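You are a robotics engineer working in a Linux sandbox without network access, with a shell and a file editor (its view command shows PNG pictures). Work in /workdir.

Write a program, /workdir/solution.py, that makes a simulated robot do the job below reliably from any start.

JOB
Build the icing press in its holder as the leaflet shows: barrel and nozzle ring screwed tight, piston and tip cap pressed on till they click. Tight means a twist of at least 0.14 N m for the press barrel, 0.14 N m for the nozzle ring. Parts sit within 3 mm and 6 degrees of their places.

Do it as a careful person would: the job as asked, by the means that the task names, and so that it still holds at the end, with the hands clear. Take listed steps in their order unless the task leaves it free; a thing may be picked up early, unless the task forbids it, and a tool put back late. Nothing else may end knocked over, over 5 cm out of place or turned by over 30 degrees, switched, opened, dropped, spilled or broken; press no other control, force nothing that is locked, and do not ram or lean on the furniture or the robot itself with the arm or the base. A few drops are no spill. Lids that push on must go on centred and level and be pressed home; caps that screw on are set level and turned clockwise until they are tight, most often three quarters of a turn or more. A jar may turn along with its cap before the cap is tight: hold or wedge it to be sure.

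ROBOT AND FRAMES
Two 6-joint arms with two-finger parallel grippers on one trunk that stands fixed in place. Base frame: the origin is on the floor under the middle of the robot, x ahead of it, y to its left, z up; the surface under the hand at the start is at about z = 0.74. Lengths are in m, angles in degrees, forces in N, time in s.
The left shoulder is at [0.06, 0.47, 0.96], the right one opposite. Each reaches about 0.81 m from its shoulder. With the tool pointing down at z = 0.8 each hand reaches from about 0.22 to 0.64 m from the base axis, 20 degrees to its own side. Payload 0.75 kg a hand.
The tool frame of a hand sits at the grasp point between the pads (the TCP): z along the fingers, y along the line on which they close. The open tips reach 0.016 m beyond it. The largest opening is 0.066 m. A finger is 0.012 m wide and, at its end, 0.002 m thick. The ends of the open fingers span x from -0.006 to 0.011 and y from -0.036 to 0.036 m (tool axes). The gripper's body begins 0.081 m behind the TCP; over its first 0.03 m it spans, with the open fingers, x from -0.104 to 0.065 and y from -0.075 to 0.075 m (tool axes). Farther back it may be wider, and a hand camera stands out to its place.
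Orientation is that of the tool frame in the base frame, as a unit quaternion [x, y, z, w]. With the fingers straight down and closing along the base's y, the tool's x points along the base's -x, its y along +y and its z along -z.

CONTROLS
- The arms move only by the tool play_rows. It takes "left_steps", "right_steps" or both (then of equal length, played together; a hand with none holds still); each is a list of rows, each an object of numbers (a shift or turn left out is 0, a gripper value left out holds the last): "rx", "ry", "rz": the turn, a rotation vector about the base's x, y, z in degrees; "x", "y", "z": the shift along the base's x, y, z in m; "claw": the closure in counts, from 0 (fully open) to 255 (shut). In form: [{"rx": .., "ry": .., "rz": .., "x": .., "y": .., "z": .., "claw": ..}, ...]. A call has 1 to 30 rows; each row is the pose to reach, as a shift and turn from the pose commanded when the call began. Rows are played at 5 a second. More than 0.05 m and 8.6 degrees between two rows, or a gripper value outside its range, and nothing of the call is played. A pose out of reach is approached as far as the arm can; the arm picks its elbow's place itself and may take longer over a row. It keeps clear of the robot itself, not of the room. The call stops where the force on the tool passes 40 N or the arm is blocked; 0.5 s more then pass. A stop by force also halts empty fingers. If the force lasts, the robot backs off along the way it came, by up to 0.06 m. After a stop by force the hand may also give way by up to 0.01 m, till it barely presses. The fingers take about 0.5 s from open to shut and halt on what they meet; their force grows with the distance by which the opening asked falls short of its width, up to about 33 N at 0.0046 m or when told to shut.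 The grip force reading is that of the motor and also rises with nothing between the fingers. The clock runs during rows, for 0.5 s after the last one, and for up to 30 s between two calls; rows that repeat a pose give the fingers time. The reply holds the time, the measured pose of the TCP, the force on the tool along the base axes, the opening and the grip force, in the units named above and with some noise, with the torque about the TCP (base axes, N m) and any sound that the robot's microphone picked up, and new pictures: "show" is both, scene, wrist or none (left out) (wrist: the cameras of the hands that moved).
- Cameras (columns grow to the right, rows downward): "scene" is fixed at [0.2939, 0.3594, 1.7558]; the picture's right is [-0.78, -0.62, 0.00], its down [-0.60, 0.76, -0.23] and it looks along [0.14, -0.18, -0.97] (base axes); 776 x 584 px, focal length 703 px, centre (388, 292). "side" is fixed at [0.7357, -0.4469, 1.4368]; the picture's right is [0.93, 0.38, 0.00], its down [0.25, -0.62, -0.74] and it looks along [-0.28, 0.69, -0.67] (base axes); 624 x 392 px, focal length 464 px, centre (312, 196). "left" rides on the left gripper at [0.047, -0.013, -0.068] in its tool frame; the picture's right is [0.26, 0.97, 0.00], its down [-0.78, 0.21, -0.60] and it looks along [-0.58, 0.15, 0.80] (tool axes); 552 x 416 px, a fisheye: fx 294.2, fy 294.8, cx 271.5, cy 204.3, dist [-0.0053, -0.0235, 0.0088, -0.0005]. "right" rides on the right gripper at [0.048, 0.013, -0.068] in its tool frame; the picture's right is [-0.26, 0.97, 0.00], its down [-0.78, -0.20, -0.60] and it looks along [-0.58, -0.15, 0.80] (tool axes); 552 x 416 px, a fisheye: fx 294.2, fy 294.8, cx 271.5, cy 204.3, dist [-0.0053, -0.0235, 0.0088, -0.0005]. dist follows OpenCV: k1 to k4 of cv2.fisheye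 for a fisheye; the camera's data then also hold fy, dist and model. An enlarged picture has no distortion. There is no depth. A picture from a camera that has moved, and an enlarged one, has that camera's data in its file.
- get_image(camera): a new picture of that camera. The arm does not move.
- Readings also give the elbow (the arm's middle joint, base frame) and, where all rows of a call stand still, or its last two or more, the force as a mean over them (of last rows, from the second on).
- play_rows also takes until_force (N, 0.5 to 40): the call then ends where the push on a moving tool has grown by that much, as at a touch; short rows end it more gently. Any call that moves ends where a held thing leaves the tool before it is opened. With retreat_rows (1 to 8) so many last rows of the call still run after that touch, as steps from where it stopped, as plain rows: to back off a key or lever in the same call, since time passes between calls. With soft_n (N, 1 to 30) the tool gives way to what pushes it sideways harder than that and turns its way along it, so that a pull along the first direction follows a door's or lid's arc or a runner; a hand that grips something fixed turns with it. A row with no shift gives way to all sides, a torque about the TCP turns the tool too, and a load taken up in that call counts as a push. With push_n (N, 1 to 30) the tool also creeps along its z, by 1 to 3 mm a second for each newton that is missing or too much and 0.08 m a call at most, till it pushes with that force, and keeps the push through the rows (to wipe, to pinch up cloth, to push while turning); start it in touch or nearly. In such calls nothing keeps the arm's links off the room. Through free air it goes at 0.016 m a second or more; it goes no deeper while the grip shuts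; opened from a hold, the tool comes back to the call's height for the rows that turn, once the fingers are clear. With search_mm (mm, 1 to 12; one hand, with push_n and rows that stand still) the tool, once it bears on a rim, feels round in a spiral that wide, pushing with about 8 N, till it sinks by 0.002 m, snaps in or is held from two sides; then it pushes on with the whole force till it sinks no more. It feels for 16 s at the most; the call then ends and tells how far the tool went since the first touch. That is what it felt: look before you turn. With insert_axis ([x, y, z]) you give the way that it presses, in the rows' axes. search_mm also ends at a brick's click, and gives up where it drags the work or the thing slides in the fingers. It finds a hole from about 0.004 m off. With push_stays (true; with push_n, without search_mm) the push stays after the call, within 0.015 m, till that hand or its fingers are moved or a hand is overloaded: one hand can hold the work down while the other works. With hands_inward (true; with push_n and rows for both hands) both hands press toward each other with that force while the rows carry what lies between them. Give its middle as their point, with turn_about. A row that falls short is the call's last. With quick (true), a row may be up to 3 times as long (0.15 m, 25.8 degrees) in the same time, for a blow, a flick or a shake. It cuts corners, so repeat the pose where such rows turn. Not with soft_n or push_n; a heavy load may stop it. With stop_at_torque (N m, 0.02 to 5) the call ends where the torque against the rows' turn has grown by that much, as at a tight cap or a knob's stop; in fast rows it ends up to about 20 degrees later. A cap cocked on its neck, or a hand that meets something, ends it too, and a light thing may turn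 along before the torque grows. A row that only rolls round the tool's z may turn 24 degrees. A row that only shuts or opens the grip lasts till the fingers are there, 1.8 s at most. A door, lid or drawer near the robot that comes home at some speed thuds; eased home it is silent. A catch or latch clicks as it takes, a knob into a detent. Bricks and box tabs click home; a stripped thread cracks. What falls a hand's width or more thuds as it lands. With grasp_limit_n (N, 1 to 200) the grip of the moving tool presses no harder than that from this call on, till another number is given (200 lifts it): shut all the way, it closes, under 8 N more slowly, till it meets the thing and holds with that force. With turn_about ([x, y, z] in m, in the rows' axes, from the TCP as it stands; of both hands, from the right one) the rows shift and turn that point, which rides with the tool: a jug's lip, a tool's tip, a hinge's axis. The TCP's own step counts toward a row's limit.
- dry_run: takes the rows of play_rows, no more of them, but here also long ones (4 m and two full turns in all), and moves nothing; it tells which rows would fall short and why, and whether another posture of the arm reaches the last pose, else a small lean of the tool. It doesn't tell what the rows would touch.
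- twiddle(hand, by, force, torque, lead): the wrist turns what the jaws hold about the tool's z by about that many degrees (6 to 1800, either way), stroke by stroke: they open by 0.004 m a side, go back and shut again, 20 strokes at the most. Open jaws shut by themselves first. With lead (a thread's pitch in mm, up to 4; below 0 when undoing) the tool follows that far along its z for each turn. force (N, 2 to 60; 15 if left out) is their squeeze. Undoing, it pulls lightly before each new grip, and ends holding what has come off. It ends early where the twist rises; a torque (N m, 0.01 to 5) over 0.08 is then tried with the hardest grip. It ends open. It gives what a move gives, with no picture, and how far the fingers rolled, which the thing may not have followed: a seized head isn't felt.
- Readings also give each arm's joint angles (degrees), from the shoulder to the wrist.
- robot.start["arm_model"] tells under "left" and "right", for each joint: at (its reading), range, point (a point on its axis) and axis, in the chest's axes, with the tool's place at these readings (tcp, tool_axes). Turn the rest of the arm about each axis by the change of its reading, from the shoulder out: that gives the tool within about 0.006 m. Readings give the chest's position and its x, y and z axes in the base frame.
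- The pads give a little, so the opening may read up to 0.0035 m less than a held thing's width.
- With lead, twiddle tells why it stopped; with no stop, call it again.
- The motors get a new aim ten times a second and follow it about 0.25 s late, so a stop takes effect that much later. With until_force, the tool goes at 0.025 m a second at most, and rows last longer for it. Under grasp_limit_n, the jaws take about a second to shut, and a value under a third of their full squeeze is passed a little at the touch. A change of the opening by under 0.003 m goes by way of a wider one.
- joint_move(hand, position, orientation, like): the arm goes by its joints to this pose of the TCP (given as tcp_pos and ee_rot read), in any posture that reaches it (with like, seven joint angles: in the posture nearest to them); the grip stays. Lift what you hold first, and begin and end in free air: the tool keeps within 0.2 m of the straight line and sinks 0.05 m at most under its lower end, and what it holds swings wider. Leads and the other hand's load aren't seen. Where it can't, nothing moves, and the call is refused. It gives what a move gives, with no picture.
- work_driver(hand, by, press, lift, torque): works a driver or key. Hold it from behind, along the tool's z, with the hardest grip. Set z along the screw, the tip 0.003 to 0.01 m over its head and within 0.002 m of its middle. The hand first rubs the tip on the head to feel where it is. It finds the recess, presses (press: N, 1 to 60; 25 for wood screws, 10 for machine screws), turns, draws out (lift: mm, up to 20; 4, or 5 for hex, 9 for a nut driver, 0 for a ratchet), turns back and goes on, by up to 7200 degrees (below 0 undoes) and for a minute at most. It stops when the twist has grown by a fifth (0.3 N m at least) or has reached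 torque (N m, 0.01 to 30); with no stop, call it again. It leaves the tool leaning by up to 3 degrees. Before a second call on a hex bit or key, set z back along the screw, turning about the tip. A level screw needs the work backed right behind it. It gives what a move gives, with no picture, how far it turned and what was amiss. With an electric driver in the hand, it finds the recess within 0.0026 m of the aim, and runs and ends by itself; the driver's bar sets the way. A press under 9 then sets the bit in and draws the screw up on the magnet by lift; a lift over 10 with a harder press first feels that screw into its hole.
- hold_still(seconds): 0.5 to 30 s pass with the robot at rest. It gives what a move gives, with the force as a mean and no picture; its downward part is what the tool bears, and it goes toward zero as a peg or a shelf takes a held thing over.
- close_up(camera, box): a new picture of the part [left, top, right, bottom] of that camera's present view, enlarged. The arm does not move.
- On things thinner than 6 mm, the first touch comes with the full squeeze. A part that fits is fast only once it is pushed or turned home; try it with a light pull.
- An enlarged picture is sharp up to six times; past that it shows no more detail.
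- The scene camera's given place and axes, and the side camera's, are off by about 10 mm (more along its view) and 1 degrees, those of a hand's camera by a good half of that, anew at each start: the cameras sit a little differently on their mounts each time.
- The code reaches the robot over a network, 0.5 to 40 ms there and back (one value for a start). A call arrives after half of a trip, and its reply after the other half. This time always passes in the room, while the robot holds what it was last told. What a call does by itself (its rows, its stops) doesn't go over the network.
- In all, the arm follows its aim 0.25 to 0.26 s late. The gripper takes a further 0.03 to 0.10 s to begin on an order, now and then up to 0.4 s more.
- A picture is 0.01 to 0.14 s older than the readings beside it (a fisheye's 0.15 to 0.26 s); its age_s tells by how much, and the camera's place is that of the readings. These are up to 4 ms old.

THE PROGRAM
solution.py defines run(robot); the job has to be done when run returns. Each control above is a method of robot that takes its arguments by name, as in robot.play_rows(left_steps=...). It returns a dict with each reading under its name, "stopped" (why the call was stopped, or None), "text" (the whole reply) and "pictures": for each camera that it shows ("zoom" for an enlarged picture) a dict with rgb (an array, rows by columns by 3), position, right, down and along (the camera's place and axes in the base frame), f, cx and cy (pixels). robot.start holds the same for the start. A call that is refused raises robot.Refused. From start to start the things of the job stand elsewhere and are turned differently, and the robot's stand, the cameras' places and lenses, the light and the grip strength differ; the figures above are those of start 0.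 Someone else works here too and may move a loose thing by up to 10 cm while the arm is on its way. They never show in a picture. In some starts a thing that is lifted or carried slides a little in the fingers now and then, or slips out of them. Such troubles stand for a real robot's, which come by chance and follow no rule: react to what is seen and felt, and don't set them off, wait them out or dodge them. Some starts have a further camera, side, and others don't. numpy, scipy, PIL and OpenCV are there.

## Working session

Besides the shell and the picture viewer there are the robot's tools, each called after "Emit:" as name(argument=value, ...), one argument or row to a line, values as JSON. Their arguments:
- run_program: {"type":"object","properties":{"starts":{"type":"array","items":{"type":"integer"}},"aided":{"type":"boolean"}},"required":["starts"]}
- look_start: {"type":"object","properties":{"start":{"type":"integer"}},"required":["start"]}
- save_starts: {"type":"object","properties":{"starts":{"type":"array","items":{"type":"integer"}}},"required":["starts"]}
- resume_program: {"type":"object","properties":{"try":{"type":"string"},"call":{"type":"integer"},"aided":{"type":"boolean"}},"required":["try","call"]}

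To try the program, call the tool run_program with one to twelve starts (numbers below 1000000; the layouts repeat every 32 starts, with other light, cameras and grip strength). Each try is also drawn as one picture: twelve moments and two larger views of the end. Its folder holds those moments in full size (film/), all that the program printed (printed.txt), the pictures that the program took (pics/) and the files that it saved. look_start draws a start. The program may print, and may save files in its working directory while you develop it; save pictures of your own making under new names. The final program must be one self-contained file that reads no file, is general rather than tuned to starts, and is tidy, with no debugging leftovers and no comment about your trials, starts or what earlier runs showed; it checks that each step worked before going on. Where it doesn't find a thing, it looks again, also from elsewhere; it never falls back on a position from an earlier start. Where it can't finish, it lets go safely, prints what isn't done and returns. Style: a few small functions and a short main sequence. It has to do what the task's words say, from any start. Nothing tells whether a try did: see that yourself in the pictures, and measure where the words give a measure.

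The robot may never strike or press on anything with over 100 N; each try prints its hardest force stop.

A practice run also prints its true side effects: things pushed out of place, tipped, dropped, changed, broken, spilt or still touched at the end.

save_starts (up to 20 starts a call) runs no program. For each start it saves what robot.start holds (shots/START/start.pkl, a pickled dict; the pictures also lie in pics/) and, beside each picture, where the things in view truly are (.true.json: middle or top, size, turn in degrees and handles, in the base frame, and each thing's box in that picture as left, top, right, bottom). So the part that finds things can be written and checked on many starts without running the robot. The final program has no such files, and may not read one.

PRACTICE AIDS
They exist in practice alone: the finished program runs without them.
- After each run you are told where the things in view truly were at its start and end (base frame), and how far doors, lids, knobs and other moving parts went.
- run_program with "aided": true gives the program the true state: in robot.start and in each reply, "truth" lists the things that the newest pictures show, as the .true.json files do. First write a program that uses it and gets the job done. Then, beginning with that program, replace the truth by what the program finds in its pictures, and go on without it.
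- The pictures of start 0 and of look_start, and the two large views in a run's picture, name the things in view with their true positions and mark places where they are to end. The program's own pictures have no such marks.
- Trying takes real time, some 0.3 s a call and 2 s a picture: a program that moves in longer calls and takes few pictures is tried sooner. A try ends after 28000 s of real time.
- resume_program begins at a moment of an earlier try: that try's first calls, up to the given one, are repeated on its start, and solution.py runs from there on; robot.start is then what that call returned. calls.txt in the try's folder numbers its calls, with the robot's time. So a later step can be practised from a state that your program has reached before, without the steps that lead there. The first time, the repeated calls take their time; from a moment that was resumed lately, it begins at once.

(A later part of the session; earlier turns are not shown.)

```bash
cd /workdir && cat src/a_geometry.py src/b_things.py src/c_vision.py
```

```text
import contextlib
import itertools
from collections import namedtuple

import cv2
import numpy as np
from numpy.linalg import inv, norm
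from scipy.linalg import block_diag
from scipy.spatial import ConvexHull
from scipy.spatial.transform import Rotation

MM, DEG = 1e-3, np.pi / 180
TABLE = 0.74


# ---------------------------------------------------------------- poses and solids

def pose(place=(0, 0, 0), turn=(0, 0, 0)):
    """4x4 pose from a place and a rotation vector."""
    T = np.eye(4)
    T[:3, :3], T[:3, 3] = cv2.Rodrigues(np.array(turn, float))[0], place
    return T


def twist(T):
    """Place and rotation vector of a pose."""
    return np.r_[T[:3, 3], Rotation.from_matrix(T[:3, :3]).as_rotvec()]


def up(height):
    return pose((0, 0, height))


def yawed(angle):
    return pose(turn=(0, 0, angle))


def pitched(angle):
    return pose(turn=(0, angle, 0))


def upright(T):
    return pose(T[:3, 3], (0, 0, np.arctan2(T[1, 0], T[0, 0])))


def apply(T, points):
    return np.asarray(points, float) @ T[:3, :3].T + T[:3, 3]


def unit(v):
    return v / (norm(v, axis=-1, keepdims=True) + 1e-12)


def dot(a, b):
    return (a * b).sum(-1)


def wrap(angle, period=2 * np.pi):
    return (angle + period / 2) % period - period / 2


def round_axis(radius, height, angles):
    return np.stack(np.broadcast_arrays(radius * np.cos(angles), radius * np.sin(angles), height), -1)


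class Solid:
    """Samples along a solid's edges: corner, tangent, the two faces' normals, fillet, and whether it juts out.

    An edge whose fillet is given below 0 shows only where it lies on the outline.
    """

    def __init__(self, edges):
        columns = zip(*(np.broadcast_arrays(*edge) for edge in edges))
        self.corner, self.tangent, self.first, self.second, fillet, juts = map(np.vstack, columns)
        self.fillet, self.creased, self.juts = abs(fillet[:, :1]), fillet[:, 0] >= 0, juts[:, 0]
        self.middle = (self.corner.min(0) + self.corner.max(0)) / 2
        self.radius = norm(self.corner - self.middle, axis=1).max() + 3 * MM

    def contour(self, eye):
        """Rows of point, tangent, a point just outside, blur (0 on the outline) and whether it faces the eye."""
        ray, middle = self.corner - eye, self.first + self.second
        facing = (dot(self.first, ray) < 0).astype(int) + (dot(self.second, ray) < 0)
        across = unit(np.cross(self.tangent, ray))
        side = np.where(dot(across, middle) < 0, -1, 1)[:, None]
        outward = np.where((facing == 1)[:, None], side * across, unit(middle * [1, 1, 0.6]))
        point = self.corner + self.fillet * (outward - middle / (1 + dot(self.first, self.second))[:, None])
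        blur = (facing == 2) * (0.15 * MM + 0.25 * self.fillet[:, 0])
        shows = (facing == 1) & self.juts | (facing == 2) & self.creased
        return np.c_[point, side * self.tangent, self.corner + 0.25 * MM * outward, blur, shows]


class Lathe(Solid):
    """A solid of revolution. The profile (radius, height, fillet in mm) runs up the outside, then inward."""

    def __init__(self, *profile):
        profile = np.array(profile, float) * MM
        self.knots = profile[:, :2]
        self.steps = np.diff(self.knots, axis=0)
        self.normals = unit(self.steps[:, ::-1] * [1, -1])
        edges = []
        for (r, z, fillet), a, b in zip(profile[1:], self.normals, self.normals[1:]):
            phi = np.linspace(0, 2 * np.pi, 16 if r < 9 * MM else 48, endpoint=False)
            edges.append((round_axis(r, z, phi), round_axis(1, 0, phi + np.pi / 2), round_axis(*a, phi),
                          round_axis(*b, phi), fillet, a[0] * b[1] > a[1] * b[0]))
        super().__init__(edges)
        self.wall = np.array([[*(knot + share * step), *normal]
                              for knot, step, normal in zip(self.knots, self.steps, self.normals) if normal[0] > 0.8
                              for share in np.linspace(0, 1, 2 + int(norm(step) / (2.3 * MM)))[1:-1]])

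    def contour(self, eye):
        r, z, nr, nz = np.tile(self.wall, (2, 1)).T
        side = np.repeat([1, -1], len(self.wall))
        cosine = (nr * r + nz * (z - eye[2])) / (nr * norm(eye[:2]) + 1e-9)
        phi = np.arctan2(eye[1], eye[0]) + side * np.arccos(cosine.clip(-1, 1))
        point = round_axis(r, z, phi)
        limb = np.c_[point, -side[:, None] * round_axis(-nz, nr, phi), point + 0.25 * MM * round_axis(nr, nz, phi),
                     0 * r, abs(cosine) < 1]
        return np.vstack([super().contour(eye), limb])

    def hides(self, points, eye):
        """Whether the line from each point to the eye crosses the surface."""
        p, d = points[:, None], (eye - points)[:, None]
        (r, z), (dr, dz) = self.knots[:-1].T, self.steps.T + 1e-7
        base, slope = r * dz + dr * (p[..., 2] - z), dr * d[..., 2]
        a = dz ** 2 * dot(d[..., :2], d[..., :2]) - slope ** 2
        b = dz ** 2 * dot(p[..., :2], d[..., :2]) - base * slope
        c = dz ** 2 * dot(p[..., :2], p[..., :2]) - base ** 2
        with np.errstate(all="ignore"):
            t = (-b + np.multiply.outer([1, -1], np.sqrt(b * b - a * c))) / a
            share = (p[..., 2] + t * d[..., 2] - z) / dz
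        return ((t > 0) & (t < 1) & (share > 0) & (share < 1)).any((0, 2))


class Block(Solid):
    """A convex solid from its corners (mm)."""

    def __init__(self, corners, fillet=0.0):
        hull = ConvexHull(np.array(list(corners), float) * MM)
        self.planes, edges = hull.equations, []
        for (i, k), j in np.ndenumerate(hull.neighbors):
            first, second = self.planes[[i, j], :3]
            if i < j and first @ second < 0.985:
                a, b = hull.points[np.delete(hull.simplices[i], k)]
                count = 2 + int(1.9 * np.sqrt(norm(b - a) / MM) - 2.5)
                edges.append((np.linspace(a, b, max(count, 2))[1:-1], unit(b - a), first, second, fillet * MM, True))
        super().__init__(edges)

    def heights(self, points):
        """How far each point lies outside each face."""
        return points @ self.planes[:, :3].T + self.planes[:, 3]

    def hides(self, points, eye):
        rate = (eye - points) @ self.planes[:, :3].T + 1e-12
        t = -self.heights(points) / rate
        return np.where(rate < 0, t, 0).max(1).clip(0) < np.where(rate > 0, t, 1).min(1).clip(None, 1)


class Star(Solid):
    """A level eight-pointed edge (mm) whose wall faces outward (1) or inward (-1)."""

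    def __init__(self, radius, wave, height, wall):
        phi = np.arange(32) * np.pi / 16
        corner = round_axis(radius + wave * np.cos(8 * phi), height, phi) * MM
        tangent = unit(np.roll(corner, -1, 0) - np.roll(corner, 1, 0))
        super().__init__([(corner, tangent, np.cross(tangent, (0, 0, wall)), (0, 0, 1), 0, True)])

    def hides(self, points, eye):
        return np.zeros(len(points), bool)


def box(xs, ys, zs, fillet=0.0):
    return Block(itertools.product(xs, ys, zs), fillet)


class Frame:
    """A pose that rides on a parent frame, with the solids that stand in it."""

    def __init__(self, local, parent=None, solids=(), name=""):
        self.local, self.parent, self.solids, self.name = local, parent, solids, name
        self.doubt, self.in_sight, self.seen, self.home, self.fell = None, 0, 0.0, None, False

    @property
    def T(self):
        return self.parent.T @ self.local if self.parent else self.local

    @property
    def place(self):
        return self.T[:3, 3]

    @property
    def stands(self):
        return self.T[2, 2] > 0.7

    def put(self, T, parent=None):
        self.local, self.parent = inv(parent.T) @ T if parent else T, parent

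    def rides_on(self, other):
        return self is other or bool(self.parent and self.parent.rides_on(other))


# ---------------------------------------------------------------- the things of the job

SOFT = -0.01
SOLIDS = {
    "holder": [box((-80, 80), (-55, 55), (1.9, 23.65), 2.8),
               Lathe((21.4, 23.7, 0), (21.4, 28.4, -0.5), (17.85, 28.4, -0.5), (17.85, 23.7, 0)),
               *(box((44.05 * s, 60.05 * s), (-15.9, 15.9), (21, 55.85), 1.6) for s in (1, -1)),
               *(Block([(s * x, t * y, z) for x in (44.05, 60.05)
                        for y, z in ((7.8, 54), (16.1, 54), (16.1, 68), (10.2, 68))], -1)
                 for s in (1, -1) for t in (1, -1))],
    "plunger": [Lathe((0, 0.9, 0), (17, 0.9, 0), (17, 16.2, 1.3), (4, 16.2, SOFT), (4, 95.5, SOFT), (2.8, 98, 0),
                      (0, 98, 0))],
    "head": [Lathe((4.4, 0, 0), (25.9, 0, SOFT), (27, 1.1, 0), (27, 9, 0), (26, 10, SOFT), (20.5, 10, SOFT),
                   (20.5, 18.5, 0), (19.1, 20, SOFT), (5.9, 20, SOFT), (4.4, 18.6, 0), (4.4, 0, 0)),
             box((-64, 64), (-8, 8), (0.5, 9), 1.9)],
    "piston": [Lathe((0, 9, 0), (4.4, 9, SOFT), (4.4, 0, 0.5), (18.55, 0, SOFT), (19.55, 1, 0), (19.55, 8.1, 0),
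                     (13.55, 8.1, 0), (13.55, 16, SOFT), (12.05, 20, 0), (0, 20, 0))],
    "seal": [Lathe((14.3, 4, 0), (14.3, 1.2, 0), (20.3, 1.2, 0), (20.3, 6.8, 0), (19.1, 8, SOFT), (15.5, 8, SOFT),
                   (14.3, 6.8, 0), (14.3, 4, 0))],
    "barrel": [Lathe((0, 80, 0), (22, 80, SOFT), (22, 0, 0.5), (25.9, 0, SOFT), (27, 1.15, 0), (27, 13.3, 0),
                     (26, 14.4, SOFT), (23.95, 14.4, 0), (23.95, 83.4, SOFT),
                     (25, 83.4, 0), (25, 89.2, 0), (24.1, 90.1, SOFT), (16.5, 90.1, SOFT), (16.5, 101.2, 0),
                     (15.7, 102, SOFT), (12.55, 102, SOFT), (12.55, 105.2, 0), (11.7, 106, SOFT), (9.7, 106, SOFT),
                     (8.9, 105.2, 0), (8.9, 90, SOFT), (0, 90, 0))],
    "nozzle": [Lathe((0, 12, 0), (13, 12, SOFT), (13, 0, 0.5), (15.5, 0, SOFT), (16.25, 0.75, 0), (16.25, 3.8, 0.8),
                     (14.3, 3.8, SOFT), (14.3, 11.2, SOFT), (6.55, 40, 0)),
               Star(5.9, 0.78, 40.1, 1), Star(4.93, 0.65, 40.1, -1)],
    "ring": [Lathe((18, 8, 0), (18, 0, 0.5), (21.15, 0, SOFT), (22.1, 0.95, 0), (22.1, 18.05, 0.6),
                   (14.8, 18.05, 0.5), (14.8, 15.85, 0), (18, 15.85, SOFT), (18, 8, 0))],
    "cap": [Lathe((0, 17, 0), (10.6, 17, 0.5), (10.6, 0, 0.5), (12.1, 0, SOFT), (13, 0.9, 0), (13, 19.9, 1.4),
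                  (0, 19.9, 0))],
}
CLUTTER = {
    "leaflet": [Block([(x, y, z) for y in (-210, 210) for x, z in ((-96, 3), (-92, 0), (55, 265), (59, 262))], SOFT)],
    "biscuit tin": [Lathe((0, 0, 0), (98, 0, 0), (98, 71, SOFT), (101, 71, 0), (101, 87, 0), (0, 87, 0))],
    "cake tin": [Lathe((0, 0, 0), (101, 0, 0), (104, 75, 0), (99, 75, 0), (98, 3, 0), (0, 3, 0))],
}
HEIGHT = {name: max(solid.corner[:, 2].max() for solid in solids) for name, solids in (SOLIDS | CLUTTER).items()}

# In the leaflet's order: width and height at which the fingertips take it, what it sits on, how high,
# and how it is made fast.
Part = namedtuple("Part", "name width grip base seat fastening")
PARTS = {name: Part(name, width * MM, grip * MM, base, seat * MM, how) for name, width, grip, base, seat, how in (
    ("plunger", 8, 72, "holder", 24, None),
    ("head", 41, 12, "holder", 56, None),
    ("piston", 27, 10, "plunger", 89, "press"),
    ("seal", 40.6, 2, "piston", 9, None),
    ("barrel", 48, 72, "head", 10, "screw"),
    ("nozzle", 28.6, 5.5, "barrel", 102, None),
    ("ring", 44.2, 4, "barrel", 91, "screw"),
    ("cap", 26, 4, "nozzle", 25, "press"))}

# A part that has fallen over: width and height at which it is pinched, by how many degrees the fingers may be askew,
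# a tilt from which it rights itself, and the tilts at which it comes to rest.
Fallen = namedtuple("Fallen", "width grip skew tilts")
FALLEN = {name: Fallen(width * MM, grip * MM, skew, np.array(tilts) * DEG) for name, width, grip, skew, *tilts in (
    ("plunger", 8, 50, 45, 15, 99),
    ("head", 54, 5, 30, 70, 180),
    ("piston", 39, 4.5, 30, 35, 122, 180),
    ("seal", 40.6, 4, 30, 30, 90),
    ("barrel", 48, 60, 15, 8, 92),
    ("nozzle", 31.5, 7, 45, 20, 105),
    ("ring", 44.2, 9, 30, 15, 90, 180),
    ("cap", 26, 10, 30, 15, 90, 180))}


# ---------------------------------------------------------------- pictures and edge fitting

class View:
    """A picture together with the frame of the camera that took it."""

    def __init__(self, picture, camera):
        self.camera, self.rgb, self.along = camera, picture["rgb"], np.array(picture["along"])
        self.lab = cv2.cvtColor(self.rgb.astype(np.float32) / 255, cv2.COLOR_RGB2Lab)
        self.focal = np.array([picture["f"], picture.get("fy", picture["f"])])
        self.centre = np.array([picture["cx"], picture["cy"]]) - 0.5
        self.fisheye = picture["dist"] if picture.get("model") == "fisheye" else None
        self.size = np.array(self.lab.shape[1::-1])

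    def project(self, points):
        p = apply(inv(self.camera.T), points)
        if self.fisheye is None:
            return self.centre + self.focal * p[..., :2] / np.maximum(p[..., 2:], 1e-4)
        angle = np.arctan2(norm(p[..., :2], axis=-1, keepdims=True), p[..., 2:])
        bend = np.polyval([*self.fisheye[::-1], 1], np.minimum(angle, 1.5) ** 2)
        return self.centre + self.focal * unit(p[..., :2]) * angle * bend

    def ray(self, pixel):
        """Direction in the room of a pixel."""
        flat = (np.asarray(pixel) - self.centre) / self.focal
        if self.fisheye is not None:
            angle = norm(flat)
            for _ in range(5):
                angle = norm(flat) / np.polyval([*self.fisheye[::-1], 1], angle ** 2)
            flat = unit(flat) * np.tan(angle)
        return self.camera.T[:3, :3] @ unit(np.r_[flat, 1])

    def on_level(self, pixel, height):
        eye, ray = self.camera.T[:3, 3], self.ray(pixel)
        return eye + ray * (height - eye[2]) / min(ray[2], -0.02)

    def shows(self, pixels):
        inside = ((pixels > 3) & (pixels < self.size - 4)).all(-1)
        return inside if self.fisheye is None else inside & (norm((pixels - self.centre) / self.focal, axis=-1) < 1)

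    def scale(self, points):
        """Pixels per metre at these points."""
        return self.focal[0] / norm(points - self.camera.T[:3, 3], axis=-1)


def hidden(points, eye, bodies):
    mask = np.zeros(len(points), bool)
    rays = unit(points - eye)
    for body in bodies:
        T = body.T
        for solid in body.solids:
            middle = apply(T, solid.middle) - eye
            near = middle @ middle - (rays @ middle) ** 2 < solid.radius ** 2
            if near.any():
                mask[near] |= solid.hides(apply(inv(T), points[near]), apply(inv(T), eye))
    return mask


class Trace:
    """The edges of one body that a view should show, and the picture's edges found near them."""

    def __init__(self, view, body, others=()):
        self.view, self.body = view, body
        eye = view.camera.T[:3, 3]
        rows = np.vstack([solid.contour(apply(inv(body.T), eye)) for solid in body.solids])
        keep = np.flatnonzero((rows[:, 10] > 0) & view.shows(view.project(apply(body.T, rows[:, :3]))))
        self.keep = keep[~hidden(apply(body.T, rows[keep, 6:9]), eye, {body, *others})]
        self.points, self.tangents, self.blur = rows[self.keep, :3], rows[self.keep, 3:6], rows[self.keep, 9]
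        self.pixels = self.now()
        along = unit(view.project(apply(body.T, self.points + 0.1 * MM * self.tangents)) - self.pixels)
        self.normals = along[:, ::-1] * [1, -1]
        self.scale = view.scale(apply(body.T, self.points))

    def now(self):
        return self.view.project(apply(self.body.T, self.points))

    def measure(self, reach):
        """Finds the picture's edges within reach (m) across each sample: their offsets (px) and clearness."""
        scale = np.median(self.scale)
        step = max(reach * scale / 12, 0.6)
        smooth = cv2.GaussianBlur(self.view.lab, (0, 0), max(0.6 * step, 0.7, 0.2 * MM * scale))
        across = self.pixels[:, None] + (step * np.arange(-14, 15))[:, None] * self.normals[:, None]
        along = (self.normals[:, ::-1] * [1, -1])[:, None] * max(0.25 * MM * scale, 0.7)
        strip = np.mean([cv2.remap(smooth, (across + k * along).astype(np.float32), None, cv2.INTER_LINEAR,
                                   borderMode=cv2.BORDER_REPLICATE) for k in range(-2, 3)], 0)
        slope = norm(strip[:, 2:] - strip[:, :-2], axis=-1) / min(step, 1) * max(0.2 * MM * scale, 1)
        before, peak, after = slope[:, :-2], slope[:, 1:-1], slope[:, 2:]
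        grain = 0.3 + 3 * np.quantile(slope, 0.3)
        is_edge = (peak > before) & (peak >= after) & (peak > grain)
        vertex = (after - before) / (4 * peak - 2 * (before + after) + 1e-9)
        rank = np.sqrt(peak / (peak.max(1, keepdims=True) + 1e-9))
        self.offsets = step * (np.arange(-12, 13) + is_edge * vertex)
        self.clearness = is_edge * peak ** 2 / (peak ** 2 + 3 * grain ** 2) * rank
        return self

    def misfit(self, slack):
        """For each sample, the way (m) to the likeliest edge, and how far that edge is believed."""
        moved = dot(self.now() - self.pixels, self.normals)
        gaps = (self.offsets - moved[:, None]) / self.scale[:, None]
        belief = self.clearness * np.exp(-0.5 * (gaps / self.spread(slack)[:, None]) ** 2)
        best = np.arange(len(gaps)), belief.argmax(1)
        return gaps[best], belief[best] / (belief[best] + 0.15)

    def spread(self, slack):
        return np.sqrt(slack ** 2 + self.blur ** 2 + (0.6 / self.scale) ** 2)

    def slopes(self, frames):
        """How the samples move across their edges (m) with a small twist of each frame."""
        points = apply(self.body.T, self.points)
        pixels = self.view.project(points)
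        pull = np.stack([dot(self.view.project(points + 1e-5 * axis) - pixels, self.normals)
                         for axis in np.eye(3)], 1) / (1e-5 * self.scale[:, None])
        columns = []
        for frame in frames:
            sign, T = self.body.rides_on(frame) - self.view.camera.rides_on(frame), frame.T
            columns += [sign * pull @ T[:3, :3], sign * np.cross(points - T[:3, 3], pull) @ T[:3, :3]]
        return np.hstack(columns)


def doubt(place, turn, T=np.eye(4)):
    """Covariance of a pose from standard deviations (mm, degrees) along its own axes, or the room's if T gives it."""
    R = block_diag(T[:3, :3], T[:3, :3])
    return R.T @ np.diag(np.r_[np.ones(3) * place * MM, np.ones(3) * turn * DEG] + 1e-6) ** 2 @ R


def fit(views, bodies, doubts, others=(), reaches=(3, 1.2), believed=None):
    """Moves the frames in doubts, which are believed to lie about where they are, till the bodies match the views.

    Leaves in each frame its remaining doubt, and in each body how many edge samples were in sight and the share seen.
    """
    frames = list(doubts)
    before = [(believed or {}).get(frame, frame.local) for frame in frames]
    stiffness = block_diag(*(inv(doubts[frame]) for frame in frames))
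    for reach in np.array(reaches) * MM:
        traces = [Trace(view, body, [*bodies, *others]) for view in views for body in bodies]
        traces = [trace.measure(reach) for trace in traces if len(trace.points) > 3]
        for slack in reach * np.array([0.5, 0.35, 0.25, 0.18, 0.14, 0.14]):
            drift = np.concatenate([twist(inv(old) @ frame.local) for old, frame in zip(before, frames)])
            normal, pull = stiffness.copy(), -stiffness @ drift
            for trace in traces:
                gaps, belief = trace.misfit(slack)
                slopes, weight = trace.slopes(frames), 0.3 * belief / trace.spread(slack) ** 2
                normal += slopes.T @ (slopes * weight[:, None])
                pull += slopes.T @ (weight * gaps)
            for frame, step in zip(frames, np.linalg.solve(normal, pull).reshape(-1, 6)):
                frame.local = frame.local @ pose(step[:3], step[3:])
    for i, frame in enumerate(frames):
        frame.doubt = inv(normal)[6 * i:6 * i + 6, 6 * i:6 * i + 6]
    for body in bodies:
        belief = np.concatenate([[]] + [trace.misfit(reach / 6)[1] for trace in traces if trace.body is body])
        body.in_sight, body.seen = len(belief), (belief > 0.5).sum() / (len(belief) + 8)


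def refit(views, body, believed, leeway, others):
    """Fits one body afresh from several first guesses within its leeway, and keeps the best match."""
    size = np.r_[1, 1, 1, [body.solids[0].radius] * 3]
    spans, axes = np.linalg.eigh(leeway * np.outer(size, size))
    steps = [sign * np.sqrt(span) * axis / size for span, axis in zip(spans, axes.T) if span > MM ** 2
             for sign in (1.2, -1.2)]
    guesses = [(believed, (2, 1.2)), (believed, (12, 7, 4, 2, 1.2))]
    guesses += [(believed @ pose(step[:3], step[3:]), (4, 2, 1.2)) for step in steps]
    results = [(body.seen + 0.02, body.local)]
    for body.local, reaches in guesses:
        fit(views, [body], {body: leeway}, others, reaches, {body: believed})
        results.append((body.seen, body.local))
    body.seen, body.local = max(results, key=lambda result: result[0])


def reverse(views, body, others):
    """Turns a body end for end if one of its ends is in view and it matches better so. Tells whether it did."""
    if abs(body.T[:3, 2] @ unit(body.place - views[0].camera.place)) < 0.35:
        return False
    for height in (2 * FALLEN[body.name].grip, HEIGHT[body.name]):
        twin = Frame(body.T @ up(height) @ pitched(np.pi), None, body.solids)
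        fit(views, [twin], {twin: doubt(2, 2)}, [other for other in others if other is not body], (5, 3, 1.2))
        gain = (twin.seen - 0.4) * twin.in_sight - (body.seen - 0.4) * body.in_sight
        if twin.seen > 0.55 and gain > (0 if twin.stands else 20):
            body.put(twin.T)
            return True
    return False


class EdgeMap:
    """A view's edges at a coarse grain (px), sorted by direction, for sliding outlines over."""

    def __init__(self, view, grain, mask=None):
        self.grain = max(grain, 1)
        small = cv2.resize(cv2.GaussianBlur(view.lab, (0, 0), 0.6 * self.grain), None,
                           fx=1 / self.grain, fy=1 / self.grain, interpolation=cv2.INTER_LINEAR)
        gx, gy = cv2.Sobel(small, -1, 1, 0) / 4, cv2.Sobel(small, -1, 0, 1) / 4
        across = np.array([norm(gx * np.cos(a) + gy * np.sin(a), axis=-1) for a in np.arange(12) * 15 * DEG])
        strongest = across.max(0)
        level = 2 + 1.5 * cv2.GaussianBlur(strongest, (0, 0), 3)
        self.maps = ((across - 1.5 * np.roll(across, 6, 0)).clip(0) / (strongest + level)).astype(np.float32)
        if mask is not None:
            self.maps *= cv2.resize(mask, small.shape[1::-1])

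    def scores(self, traces, reach):
        """The score of the traces' outline for each shift, in steps of the grain and up to reach (px) either way."""
        cells = np.rint((np.vstack([t.pixels for t in traces]) + 0.5) / self.grain - 0.5).astype(int)
        normals = np.vstack([t.normals for t in traces])
        turns = np.rint(np.arctan2(normals[:, 1], normals[:, 0]) / (15 * DEG)).astype(int) % 12
        n, (_, height, width) = int(reach / self.grain) + 1, self.maps.shape
        total = np.zeros((2 * n + 1, 2 * n + 1), np.float32)
        for (x, y), turn in zip(cells.tolist(), turns.tolist()):
            x0, y0, x1, y1 = max(x - n, 0), max(y - n, 0), min(x + n + 1, width), min(y + n + 1, height)
            total[y0 - y + n:y1 - y + n, x0 - x + n:x1 - x + n] += self.maps[turn, y0:y1, x0:x1]
        return total / (len(cells) + 10)

    def slide(self, traces, reach):
        """The best score of the traces' outline within reach (px), and the shift (px) that gives it."""
        scores = self.scores(traces, reach)
        _, score, _, best = cv2.minMaxLoc(scores)
        return score, (np.array(best) - len(scores) // 2) * self.grain


def slide_body(view, body, starts, reach, grain, mask=None, others=()):
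    """Score and pose of the body's best match at the same height and within reach (m) of each pose, best first."""
    edges, results = EdgeMap(view, grain * np.median([view.scale(start[:3, 3]) for start in starts]), mask), []
    for start in starts:
        trace = Trace(view, Frame(start, None, body.solids), others)
        if len(trace.points):
            middle = apply(start, trace.points.mean(0))
            score, shift = edges.slide([trace], reach * view.scale(middle))
            results.append((score, pose(view.on_level(view.project(middle) + shift, middle[2]) - middle) @ start))
    return sorted(results, key=lambda result: -result[0])


def slide_in_space(views, body, starts, reach, others):
    """The body's best match to all views within reach (m) of each pose, best first. The others' edges don't count."""
    shifts, edges, results = np.array(list(itertools.product(np.arange(-reach, reach, 2 * MM), repeat=3))), [], []
    for view in views:
        mask, grain = np.ones(view.size[::-1], np.uint8), 2 * MM * view.scale(others[0].place)
        for trace in (Trace(view, other, others) for other in others):
            along = 2 * grain * trace.normals[:, ::-1] * [1, -1]
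            dashes = np.stack([trace.pixels - along, trace.pixels + along], 1).astype(np.int32)
            cv2.polylines(mask, list(dashes), False, 0, int(1.5 * grain))
        edges.append(EdgeMap(view, grain, mask))
    for start in starts:
        total, centre = 0, apply(start, body.solids[0].middle)
        for view, edge_map in zip(views, edges):
            steps = np.rint((view.project(centre + shifts) - view.project(centre)) / edge_map.grain).astype(int)
            scores = edge_map.scores([Trace(view, Frame(start, None, body.solids))], abs(steps).max() * edge_map.grain)
            total = total + scores.T[tuple(steps.T + len(scores) // 2)]
        results.append((total.max(), pose(shifts[total.argmax()]) @ start))
    return sorted(results, key=lambda result: -result[0])


def slide_camera(view, carrier, bodies, others, reach, grain, rolls=(0,)):
    """Turns the frame that carries the camera, by up to reach (rad), till the bodies match best."""
    start, eye, middle = carrier.T, view.camera.T[:3, 3], np.mean([body.T[:3, 3] for body in bodies], 0)
    edges, results = EdgeMap(view, grain * view.scale(middle)), []
    for roll in rolls:
        carrier.put(pose(eye, roll * unit(middle - eye)) @ pose(-eye) @ start)
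        score, shift = edges.slide([Trace(view, body, [*bodies, *others]) for body in bodies], reach * view.focal[0])
        turn = np.cross(view.ray(view.project(middle) + shift), unit(middle - eye))
        results.append((score, pose(eye, turn) @ pose(-eye) @ carrier.T))
    score, best = max(results, key=lambda result: result[0])
    carrier.put(best)
    return score


def camera_pose(picture):
    T = pose(picture["position"])
    T[:3, :3] = Rotation.from_matrix(np.c_[picture["right"], picture["down"], picture["along"]]).as_matrix()
    return T
```

```bash
cd /workdir && cat src/d_arm.py src/e_bench.py
```

```text
# ---------------------------------------------------------------- the arms

UPPER, FORE, HAND = 0.30585, 0.3, 0.19975
SENSE, CRANK = {"left": [-1, 1, 1, -1, 1, -1], "right": 1}, np.array([0, 11.228, -11.228, 0, 0, 0]) * DEG
LOWEST, HIGHEST = np.array([[-165, -85, 16, -165, 14, -166], [165, 79, 160, 165, 121, 166]]) * DEG
SLACK = np.array([0.19, 0.62, 0.42, 0.12, 0.1, 0.18]) * DEG
STIFFNESS = np.array([200, 200, 240, 55, 80, 30])
OPEN, TIP = 66 * MM, np.array([4.3, 0, 16]) * MM
FINGER = ((-0.8, 16, (0, 1.05)), (9.4, 16, (0, 1.05)), (-23.15, -48, (6.07, 28.3)), (22.4, -48, (6.07, 28.3)))
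KNUCKLE = ((0, -32, 21), (20, -32, 21), (33, -47, 26), (33, -81, 27), (0, -81, 27))
FINGERS = {s: [Block([(x, s * y, z) for x, z, ys in FINGER for y in ys], SOFT)] for s in (1, -1)}
KNUCKLES = {s: [Block([(x, s * y, z) for x, z, thick in KNUCKLE for y in (2, thick)]),
                box((-29, 20), (2 * s, 27 * s), (-81, -46))] for s in (1, -1)}


class Setback(Exception):
    """A step did not work out."""


def links(shoulder, q):
    """Poses of the upper arm, the forearm and the tool."""
    upper = pose(shoulder, (0, 0, q[0])) @ pitched(q[1])
    fore = upper @ pose((0, 0, UPPER), (0, q[2], 0))
    return upper, fore, fore @ pose((0, 0, FORE), (0, 0, q[3])) @ pitched(q[4]) @ pose((0, 0, HAND), (0, 0, q[5]))


def joints(shoulder, T):
    """Joint angles, elbow up, for a pose of the tool; one out of reach is approached."""
    wrist = T[:3, 3] - HAND * T[:3, 2] - shoulder
    elbow = np.arccos(min((wrist @ wrist - UPPER ** 2 - FORE ** 2) / (2 * UPPER * FORE), np.cos(12 * DEG)))
    lift = np.arctan2(norm(wrist[:2]), wrist[2]) - np.arctan2(FORE * np.sin(elbow), UPPER + FORE * np.cos(elbow))
    swing = np.arctan2(wrist[1], wrist[0])
    R = (yawed(swing) @ pitched(lift + elbow)).T @ T
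    return np.array([swing, lift, elbow, np.arctan2(R[1, 2], R[0, 2]), np.arccos(R[2, 2].clip(-1, 1)),
                     np.arctan2(R[2, 1], -R[2, 0])])


def levers(shoulder, q, point):
    """How a point of the tool shifts, and how the tool turns, with each joint (columns)."""
    upper, fore, tool = links(shoulder, q)
    wrist = apply(fore, (0, 0, FORE))
    axes = np.array([(0, 0, 1), upper[:3, 1], fore[:3, 1], fore[:3, 2], (fore @ yawed(q[3]))[:3, 1], tool[:3, 2]])
    return np.c_[np.cross(axes, point - np.array([shoulder, shoulder, fore[:3, 3], wrist, wrist, wrist])), axes].T


def stride(a, b):
    """The step between two postures as a share of the longest that a row may make."""
    step = twist(inv(links((0, 0, 0), a)[2]) @ links((0, 0, 0), b)[2])
    return max(norm(step[:3]) / 0.047, norm(step[3:]) / (8.2 * DEG))


def sag(q):
    """How far the arm's weight bends each joint away from its aim."""
    fore = FORE * np.sin(q[1] + q[2]) + 0.4 * HAND * np.sin(q[1] + q[2] + q[4])
    return np.array([0, 2.3 * (fore + UPPER * np.sin(q[1])), 1.9 * fore, 0, 0, 0]) * DEG


def derivative(T, varied):
    """Twists that lead from a pose to each of several poses, per 1e-4 of whatever was varied."""
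    return np.array([twist(inv(T) @ other) for other in varied]).T / 1e-4


class Arm:
    """One arm. It learns from its camera how the tool's true pose differs from the read one, and steers by that."""

    ERROR = np.r_[[2.5 * DEG] * 6, 0.7, 0.7, [25 * MM] * 2, 12 * MM, [1 * MM] * 3, [0.5 * DEG] * 3]
    DRIFT = np.r_[[0.22 * DEG] * 6, 0, 0, [0.9 * MM] * 3, [0] * 6]

    def __init__(self, robot, side):
        self.robot, self.side, start = robot, side, robot.start
        self.shoulder = np.add(start["chest position"], start["arm_model"][side]["point"][1])
        self.error, self.error_doubt = 0 * self.ERROR, np.diag(self.ERROR ** 2)
        self.tool, self.point, self.trim, self.lean = Frame(pose()), TIP, np.zeros(6), np.zeros(6)
        self.q = self.aim = self.meant = None
        self.clicked = False
        self.fingers = [Frame(pose(), self.tool, FINGERS[s], "finger") for s in (1, -1)]
        self.hand = self.fingers + [Frame(pose(), finger, KNUCKLES[s]) for finger, s in zip(self.fingers, (1, -1))]
        self.read(start)
        self.camera = Frame(inv(self.tool.T) @ camera_pose(start["pictures"][side]), self.tool)

    def true_pose(self, q, error=None):
        e = self.error if error is None else error
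        bent = q + e[:6] + np.r_[0, e[6:8], 0, 0, 0] * sag(q)
        return links(self.shoulder + e[8:11], bent)[2] @ pose(e[11:14], e[14:])

    def joints_for(self, T):
        """The readings at which the tool truly has this pose."""
        e = self.error
        q = bent = joints(self.shoulder + e[8:11], T @ inv(pose(e[11:14], e[14:]))) - e[:6]
        for _ in range(2):
            q = bent - np.r_[0, e[6:8], 0, 0, 0] * sag(q)
        return q

    def reaches(self, T):
        """Whether the tool can go on to this pose within the joints' ranges, and without swinging round."""
        q = self.joints_for(T)
        return bool(((LOWEST < q) & (q < HIGHEST) & (abs(q - self.q) < 90 * DEG)).all())

    def leaned(self, T):
        """The pose, leaned about the working point by the few degrees that the elbow may need to reach it."""
        point = apply(T, self.point)
        for _ in range(7):
            if self.joints_for(T)[2] < LOWEST[2]:
                T = pose(point, DEG * unit(np.cross(self.shoulder - point, T[:3, 2]))) @ pose(-point) @ T
        return T

    def doubt(self):
        slopes = self.error_slopes()
        return slopes @ self.error_doubt @ slopes.T

    def error_slopes(self):
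        varied = [self.true_pose(self.q, self.error + 1e-4 * e) for e in np.eye(len(self.error))]
        return derivative(self.true_pose(self.q), varied)

    def learn(self):
        """Takes the tool's freshly fitted pose into the error model."""
        for _ in range(3):
            gain = self.error_doubt @ self.error_slopes().T @ inv(self.doubt())
            self.error = self.error + gain @ twist(inv(self.true_pose(self.q)) @ self.tool.T)
        self.error_doubt = self.error_doubt - gain @ (self.doubt() - self.tool.doubt - doubt(0.3, 0.1)) @ gain.T

    def read(self, reply):
        q = np.delete(reply[f"{self.side}_joint angles"], 2) * SENSE[self.side] * DEG + CRANK
        T = links(self.shoulder, q)[2]
        q += np.linalg.pinv(levers(self.shoulder, q, T[:3, 3])[:3]) @ (reply[f"{self.side}_tcp_pos"] - T[:3, 3])
        if self.q is not None:
            self.error_doubt = self.error_doubt + np.diag(self.DRIFT ** 2) * min(norm(q - self.q), 1)
        self.q, self.width = q, reply[f"{self.side}_gripper_width"]
        self.clicked |= any(sound in (reply.get("heard") or "") for sound in ("snap", "click"))
        self.force, self.torque = np.array(reply[f"{self.side}_ft_force"]), np.array(reply[f"{self.side}_ft_torque"])
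        self.tool.put(self.true_pose(q))
        for finger, s in zip(self.fingers, (1, -1)):
            finger.local = pose((0, s * self.width / 2, 0))
        if reply["stopped"]:
            self.aim, self.meant = q - sag(q), q
            raise Setback(f"the {self.side} arm stopped: {reply['stopped']}")

    def reset_aim(self, q):
        """A move by the joints, after which the commanded pose is known."""
        T = links(self.shoulder, q)[2]
        self.read(self.robot.joint_move(hand=self.side, position=T[:3, 3].tolist(),
                                        orientation=Rotation.from_matrix(T[:3, :3]).as_quat().tolist()))
        self.aim, self.meant = q, self.q

    def play(self, aims, claw=None, **options):
        """Commands these joint angles one after the other."""
        for first in range(0, len(aims), 30):
            start, rows = links(self.shoulder, self.aim)[2], []
            for self.aim in aims[first:first + 30]:
                T = links(self.shoulder, self.aim)[2]
                step = np.r_[T[:3, 3] - start[:3, 3], twist(T @ inv(start))[3:] / DEG]
                rows.append(dict(zip(("x", "y", "z", "rx", "ry", "rz"), step.tolist())))
            rows = rows if claw is None else [row | {"claw": claw} for row in rows]
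            self.read(self.robot.play_rows(**{f"{self.side}_steps": rows}, **options))

    def glide(self, path, push=0.0, claw=None, **options):
        """Goes through these readings, aiming ahead of them by what weight and friction take, and by push."""
        aims = [self.aim]
        for q in np.add(path, self.trim):
            way = q - self.meant
            self.lean = (self.lean + way / (0.06 * DEG)).clip(-1, 1)
            count = 1 + int(max(abs(way)[:3].sum() / 3.6, abs(way).sum() / 8) / DEG)
            aims += [(p - sag(p) + SLACK * self.lean + push).clip(LOWEST - 2 * DEG, HIGHEST + 2 * DEG)
                     for p in np.linspace(self.meant, q, count + 1)[1:]]
            self.meant = q
        aims = [q for a, b in itertools.pairwise(aims) for q in np.linspace(a, b, 2 + int(stride(a, b)))[1:]]
        self.play(aims, claw, **options)

    def miss(self, goal):
        """The shift of the working point, and the turn, that are left to this pose of the tool."""
        return apply(goal, self.point) - apply(self.tool.T, self.point), twist(goal @ inv(self.tool.T))[3:]

    def levers(self):
        return levers(self.shoulder, self.q, apply(links(self.shoulder, self.q)[2], self.point))

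    def correct(self, shift, turn):
        turn = turn - turn.clip(-0.25 * DEG, 0.25 * DEG)
        step = np.linalg.solve(self.levers(), np.r_[shift, turn])
        self.trim = (self.trim + 0.6 * step).clip(-DEG, DEG)

    def settle(self, goal, within=0.4 * MM, tries=10):
        """Corrects in free air till the working point is in line with the goal."""
        for _ in range(tries):
            self.glide([self.joints_for(goal)])
            shift, turn = self.miss(goal)
            if norm(shift * [1, 1, 0.5]) < within and norm(turn) < 0.4 * DEG + 12 * within:
                return
            if self.force[2] > 14 and shift[2] < -3 * MM:
                raise Setback(f"the {self.side} hand meets something")
            self.correct(shift, turn)
        if norm(shift) > 12 * MM:
            raise Setback(f"the {self.side} arm falls short")

    def rest(self, claw=None, rows=1, **options):
        """Takes the lead over friction out of the aim, so that the arm stands still."""
        self.lean *= 0
        self.glide([self.meant - self.trim] * rows, claw=claw, **options)

    def relax(self):
        """Aims where the arm is, so that it pushes no longer."""
        self.meant = self.q + self.trim
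        self.rest()

    def open(self, width):
        self.rest(int(np.clip(255 * (1 - width / OPEN), 0, 255)), rows=4)

    def push_for(self, force):
        """By how much the aim has to lead for the working point to exert this force."""
        return force @ self.levers()[:3] / STIFFNESS

    def bear(self, goal, sink, force):
        """One step in touch with the work: in line with the goal, a little lower, and pushing down with the force."""
        goal = up(-self.miss(goal)[0][2] - sink) @ goal
        self.meant = self.q + self.trim
        self.glide([self.joints_for(goal)], self.push_for([0, 0, -force]))
        shift, turn = self.miss(goal)
        self.correct(shift * [0.5, 0.5, 0], turn * [0.5, 0.5, 0])

    def twisting(self):
        """The torque about the upright through the working point with which the work resists a clockwise turn."""
        return (self.torque - np.cross(self.tool.T[:3, :3] @ self.point, self.force))[2]


# ---------------------------------------------------------------- what is where

class Bench:
    """The robot and what it knows about the things on the table."""

    def __init__(self, robot):
        self.robot = robot
        self.arms = [Arm(robot, side) for side in ("left", "right")]
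        self.things = {name: Frame(pose(), None, solids, name) for name, solids in SOLIDS.items()}
        self.clutter = [Frame(pose(), None, solids, name) for name, solids in CLUTTER.items()]
        self.holder, self.done, self.guesses = self.things["holder"], [], 0
        self.cameras = {name: Frame(camera_pose(robot.start["pictures"][name]))
                        for name in ("scene", "side") if name in robot.start["pictures"]}

    def known(self):
        return [thing for thing in self.things.values() if thing.home is not None]

    def held(self, arm):
        return [thing for thing in self.things.values() if thing.parent is arm.tool]

    def pick(self, arm, thing):
        """Notes that the fingers have closed on a thing."""
        thing.put(thing.T, arm.tool)
        thing.local = squared(thing.local, handle(thing).grip)

    def release(self, thing, base):
        """Notes that a thing was let go on the table, or on a base, where it rights and centres itself."""
        thing.put(thing.T, base)
        if thing.stands:
            thing.local = upright(thing.local)
        if base:
            thing.local[:2, 3] = 0

    def lose(self, thing):
        """Notes that a thing has fallen somewhere, in any posture; the search begins where it last rested."""
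        thing.put(thing.home)
        thing.fell = True

    def tick_off(self, thing):
        self.done.append(thing)
        if PARTS[thing.name].fastening:
            thing.local = up(PARTS[thing.name].seat)

    def picture(self, name, camera):
        reply = self.robot.get_image(camera=name)
        return View(reply["pictures"][name], camera)

    def close_up(self, name, view, points, margin):
        """An enlarged view of these points and a margin (m) round them."""
        pixels = view.project(points)
        half = np.ptp(pixels, axis=0) / 2 + margin * view.scale(points).max()
        half = view.size * np.clip((half / view.size).max(), 1 / 12, 0.49)
        middle = ((pixels.min(0) + pixels.max(0)) / 2).clip(half, view.size - half)
        frame = np.r_[middle - half, middle + half].astype(int).tolist()
        return View(self.robot.close_up(camera=name, box=frame)["pictures"]["zoom"], view.camera)

    def overview(self, name):
        """A picture from a fixed camera, whose pose is first brought in line with the things already known."""
        view = self.picture(name, self.cameras[name])
        if len(self.known()) > 3:
            slide_camera(view, view.camera, self.known(), (), 3 * DEG, 3 * MM, np.arange(-2, 3) * DEG)
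            fit([view], self.known(), {view.camera: doubt(15, 1.5)}, (), (10, 6, 4))
        return view

    def leeway(self, thing):
        """How far a thing may be from where it is believed to be."""
        if thing is self.holder:
            return doubt((1.5, 1.5, 0.05), (0, 0, 1.5))
        if not thing.parent:
            return doubt((3, 3, 0.05), (0, 0, 12)) if thing.stands else doubt((3, 3, 0.4), (1.5, 1.5, 12), thing.T)
        if thing in self.done:
            play = 0.05 if PARTS[thing.name].fastening else 0.5
            return doubt((play, play, 0.05), (play, play, 12))
        if thing.rides_on(self.holder):
            return doubt((1.5, 1.5, 2), (3, 3, 12))
        nip = inv(thing.local) @ pose(TIP)
        R = nip[:3, :3]
        carry = np.block([[R, np.cross(nip[:3, 3], R, axis=0)], [0 * R, R]])
        return carry @ doubt((2.5, 0.3, 2.5), (0.8, 6, 2)) @ carry.T

    def look(self, arm, *targets):
        """Fits the hand and all things to what the hand's camera shows, with a closer look at each target."""
        things = self.known()
        for thing in things:
            if thing in self.done or not thing.parent and thing.stands:
                thing.local = upright(thing.local)
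                thing.local[2, 3] = PARTS[thing.name].seat if thing.parent else TABLE
            elif not thing.parent:
                thing.local = up(TABLE - corners(thing)[:, 2].min()) @ thing.local
        standing = [thing for thing in things if thing.parent is not arm.tool]
        doubts = {thing: self.leeway(thing) for thing in things}
        for _ in range(3):
            arm.rest()
            wide, doubts[arm.tool] = self.picture(arm.side, arm.camera), arm.doubt()
            believed = {frame: frame.local for frame in doubts}
            take_bearings(wide, arm, standing, things + arm.hand)
            views = [wide] + [self.close_up(arm.side, wide, corners(target), 5 * MM) for target in targets]
            if norm(wide.along - views[-1].along) < 0.1 * DEG:
                break
        loose = {frame: doubts[frame] for frame in doubts if not frame.parent}
        fit([wide], standing, loose, things + arm.hand, (5, 3), believed)
        fit(views, things, doubts, arm.hand, (2.5, 1.2), believed)
        if targets[0].seen < 0.85:
            refit(views, targets[0], believed[targets[0]], doubts[targets[0]], things + arm.hand)
            fit(views, things, doubts, arm.hand, (1.2,), believed)
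        if any(thing.seen > 0.5 for thing in standing):
            arm.learn()
        else:
            for frame in [arm.tool, *standing]:
                frame.local = believed[frame]
        return views


def take_bearings(view, arm, landmarks, others):
    """Roughly places the tool by the landmarks in its camera's view, searching as widely as its pose is in doubt."""
    believed, leeway, results = arm.tool.local, arm.doubt(), []
    spread = np.sqrt(np.diag(leeway)) @ [1.5, 1.5, 1.5, 0.3, 0.3, 0.3]
    if spread > DEG:
        slide_camera(view, arm.tool, landmarks, others, 2.5 * spread, 3 * MM, spread * np.linspace(-1.5, 1.5, 7))
        for arm.tool.local, reaches in ((believed, (5,)), (arm.tool.local, (5,)), (arm.tool.local, (12, 5))):
            fit([view], landmarks, {arm.tool: leeway}, others, reaches, {arm.tool: believed})
            results.append((sum(thing.seen * thing.in_sight for thing in landmarks), arm.tool.local))
        arm.tool.local = max(results, key=lambda result: result[0])[1]


def corners(thing, T=None):
    return apply(thing.T if T is None else T, np.vstack([solid.corner for solid in thing.solids]))


def middle(thing, T):
    return apply(T, (0, 0, HEIGHT[thing.name] / 2))


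def handle(thing):
    return (PARTS if thing.stands else FALLEN)[thing.name]


def squared(T, height):
    """A part's pose in the tool's frame once the fingers, closing on it at this height, have centred and squared it."""
    nip = apply(T, (0, 0, height))
    return pose(nip * [1, 0, 1], np.arcsin(T[1, 2]) * unit(np.cross((0, 1, 0), T[:3, 2]))) @ pose(-nip) @ T


def resting(thing, turn, tilt):
    """The pose of a thing that is so turned and tilted and touches the level 0, with its middle over the origin."""
    T = yawed(turn) @ pitched(tilt)
    return pose(-np.r_[middle(thing, T)[:2], min(corners(thing, T)[:, 2].min(), 0)]) @ T


def find_mount(arm, views):
    """Finds how the camera sits on the hand from where it sees the open fingers, in front of several backgrounds."""
    given, edges, results = arm.camera.local, [EdgeMap(view, 4) for view in views], []

    def match(mount):
        arm.camera.local = mount
        traces = [Trace(views[0], finger, arm.hand) for finger in arm.fingers]
        return sum(edge_map.slide(traces, 7)[0] for edge_map in edges)

    shifts = itertools.product(range(-12, 13, 4), range(-12, 13, 4), range(-24, 25, 4))
    guesses = [given @ pose(np.array(shift) * MM) for shift in shifts if np.abs(shift) @ (1, 1, 0.5) <= 24]
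    for arm.camera.local in sorted(guesses, key=match)[-4:]:
        fit(views, arm.fingers, {arm.camera: doubt((4, 4, 8), 0.4)}, arm.hand, (6, 4, 3, 2, 1.5, 1),
            {arm.camera: given})
        results.append((min(finger.seen for finger in arm.fingers), arm.camera.local))
    seen, arm.camera.local = max(results, key=lambda result: result[0])
    if seen < 0.5:
        raise Setback(f"the {arm.side} camera does not show the fingers")


def facing(arm, bearing, distance, height, turn=0.0, tilt=0.0):
    """A pose of the tool, told as seen from the shoulder."""
    return (pose((*arm.shoulder[:2], height), (0, 0, bearing)) @ pose((distance, 0, 0), (0, 0, turn))
            @ pitched(np.pi - tilt))


def parked(arm, outward=15 * DEG):
    return facing(arm, np.sign(arm.shoulder[1]) * outward, 0.22, 1.02)
```

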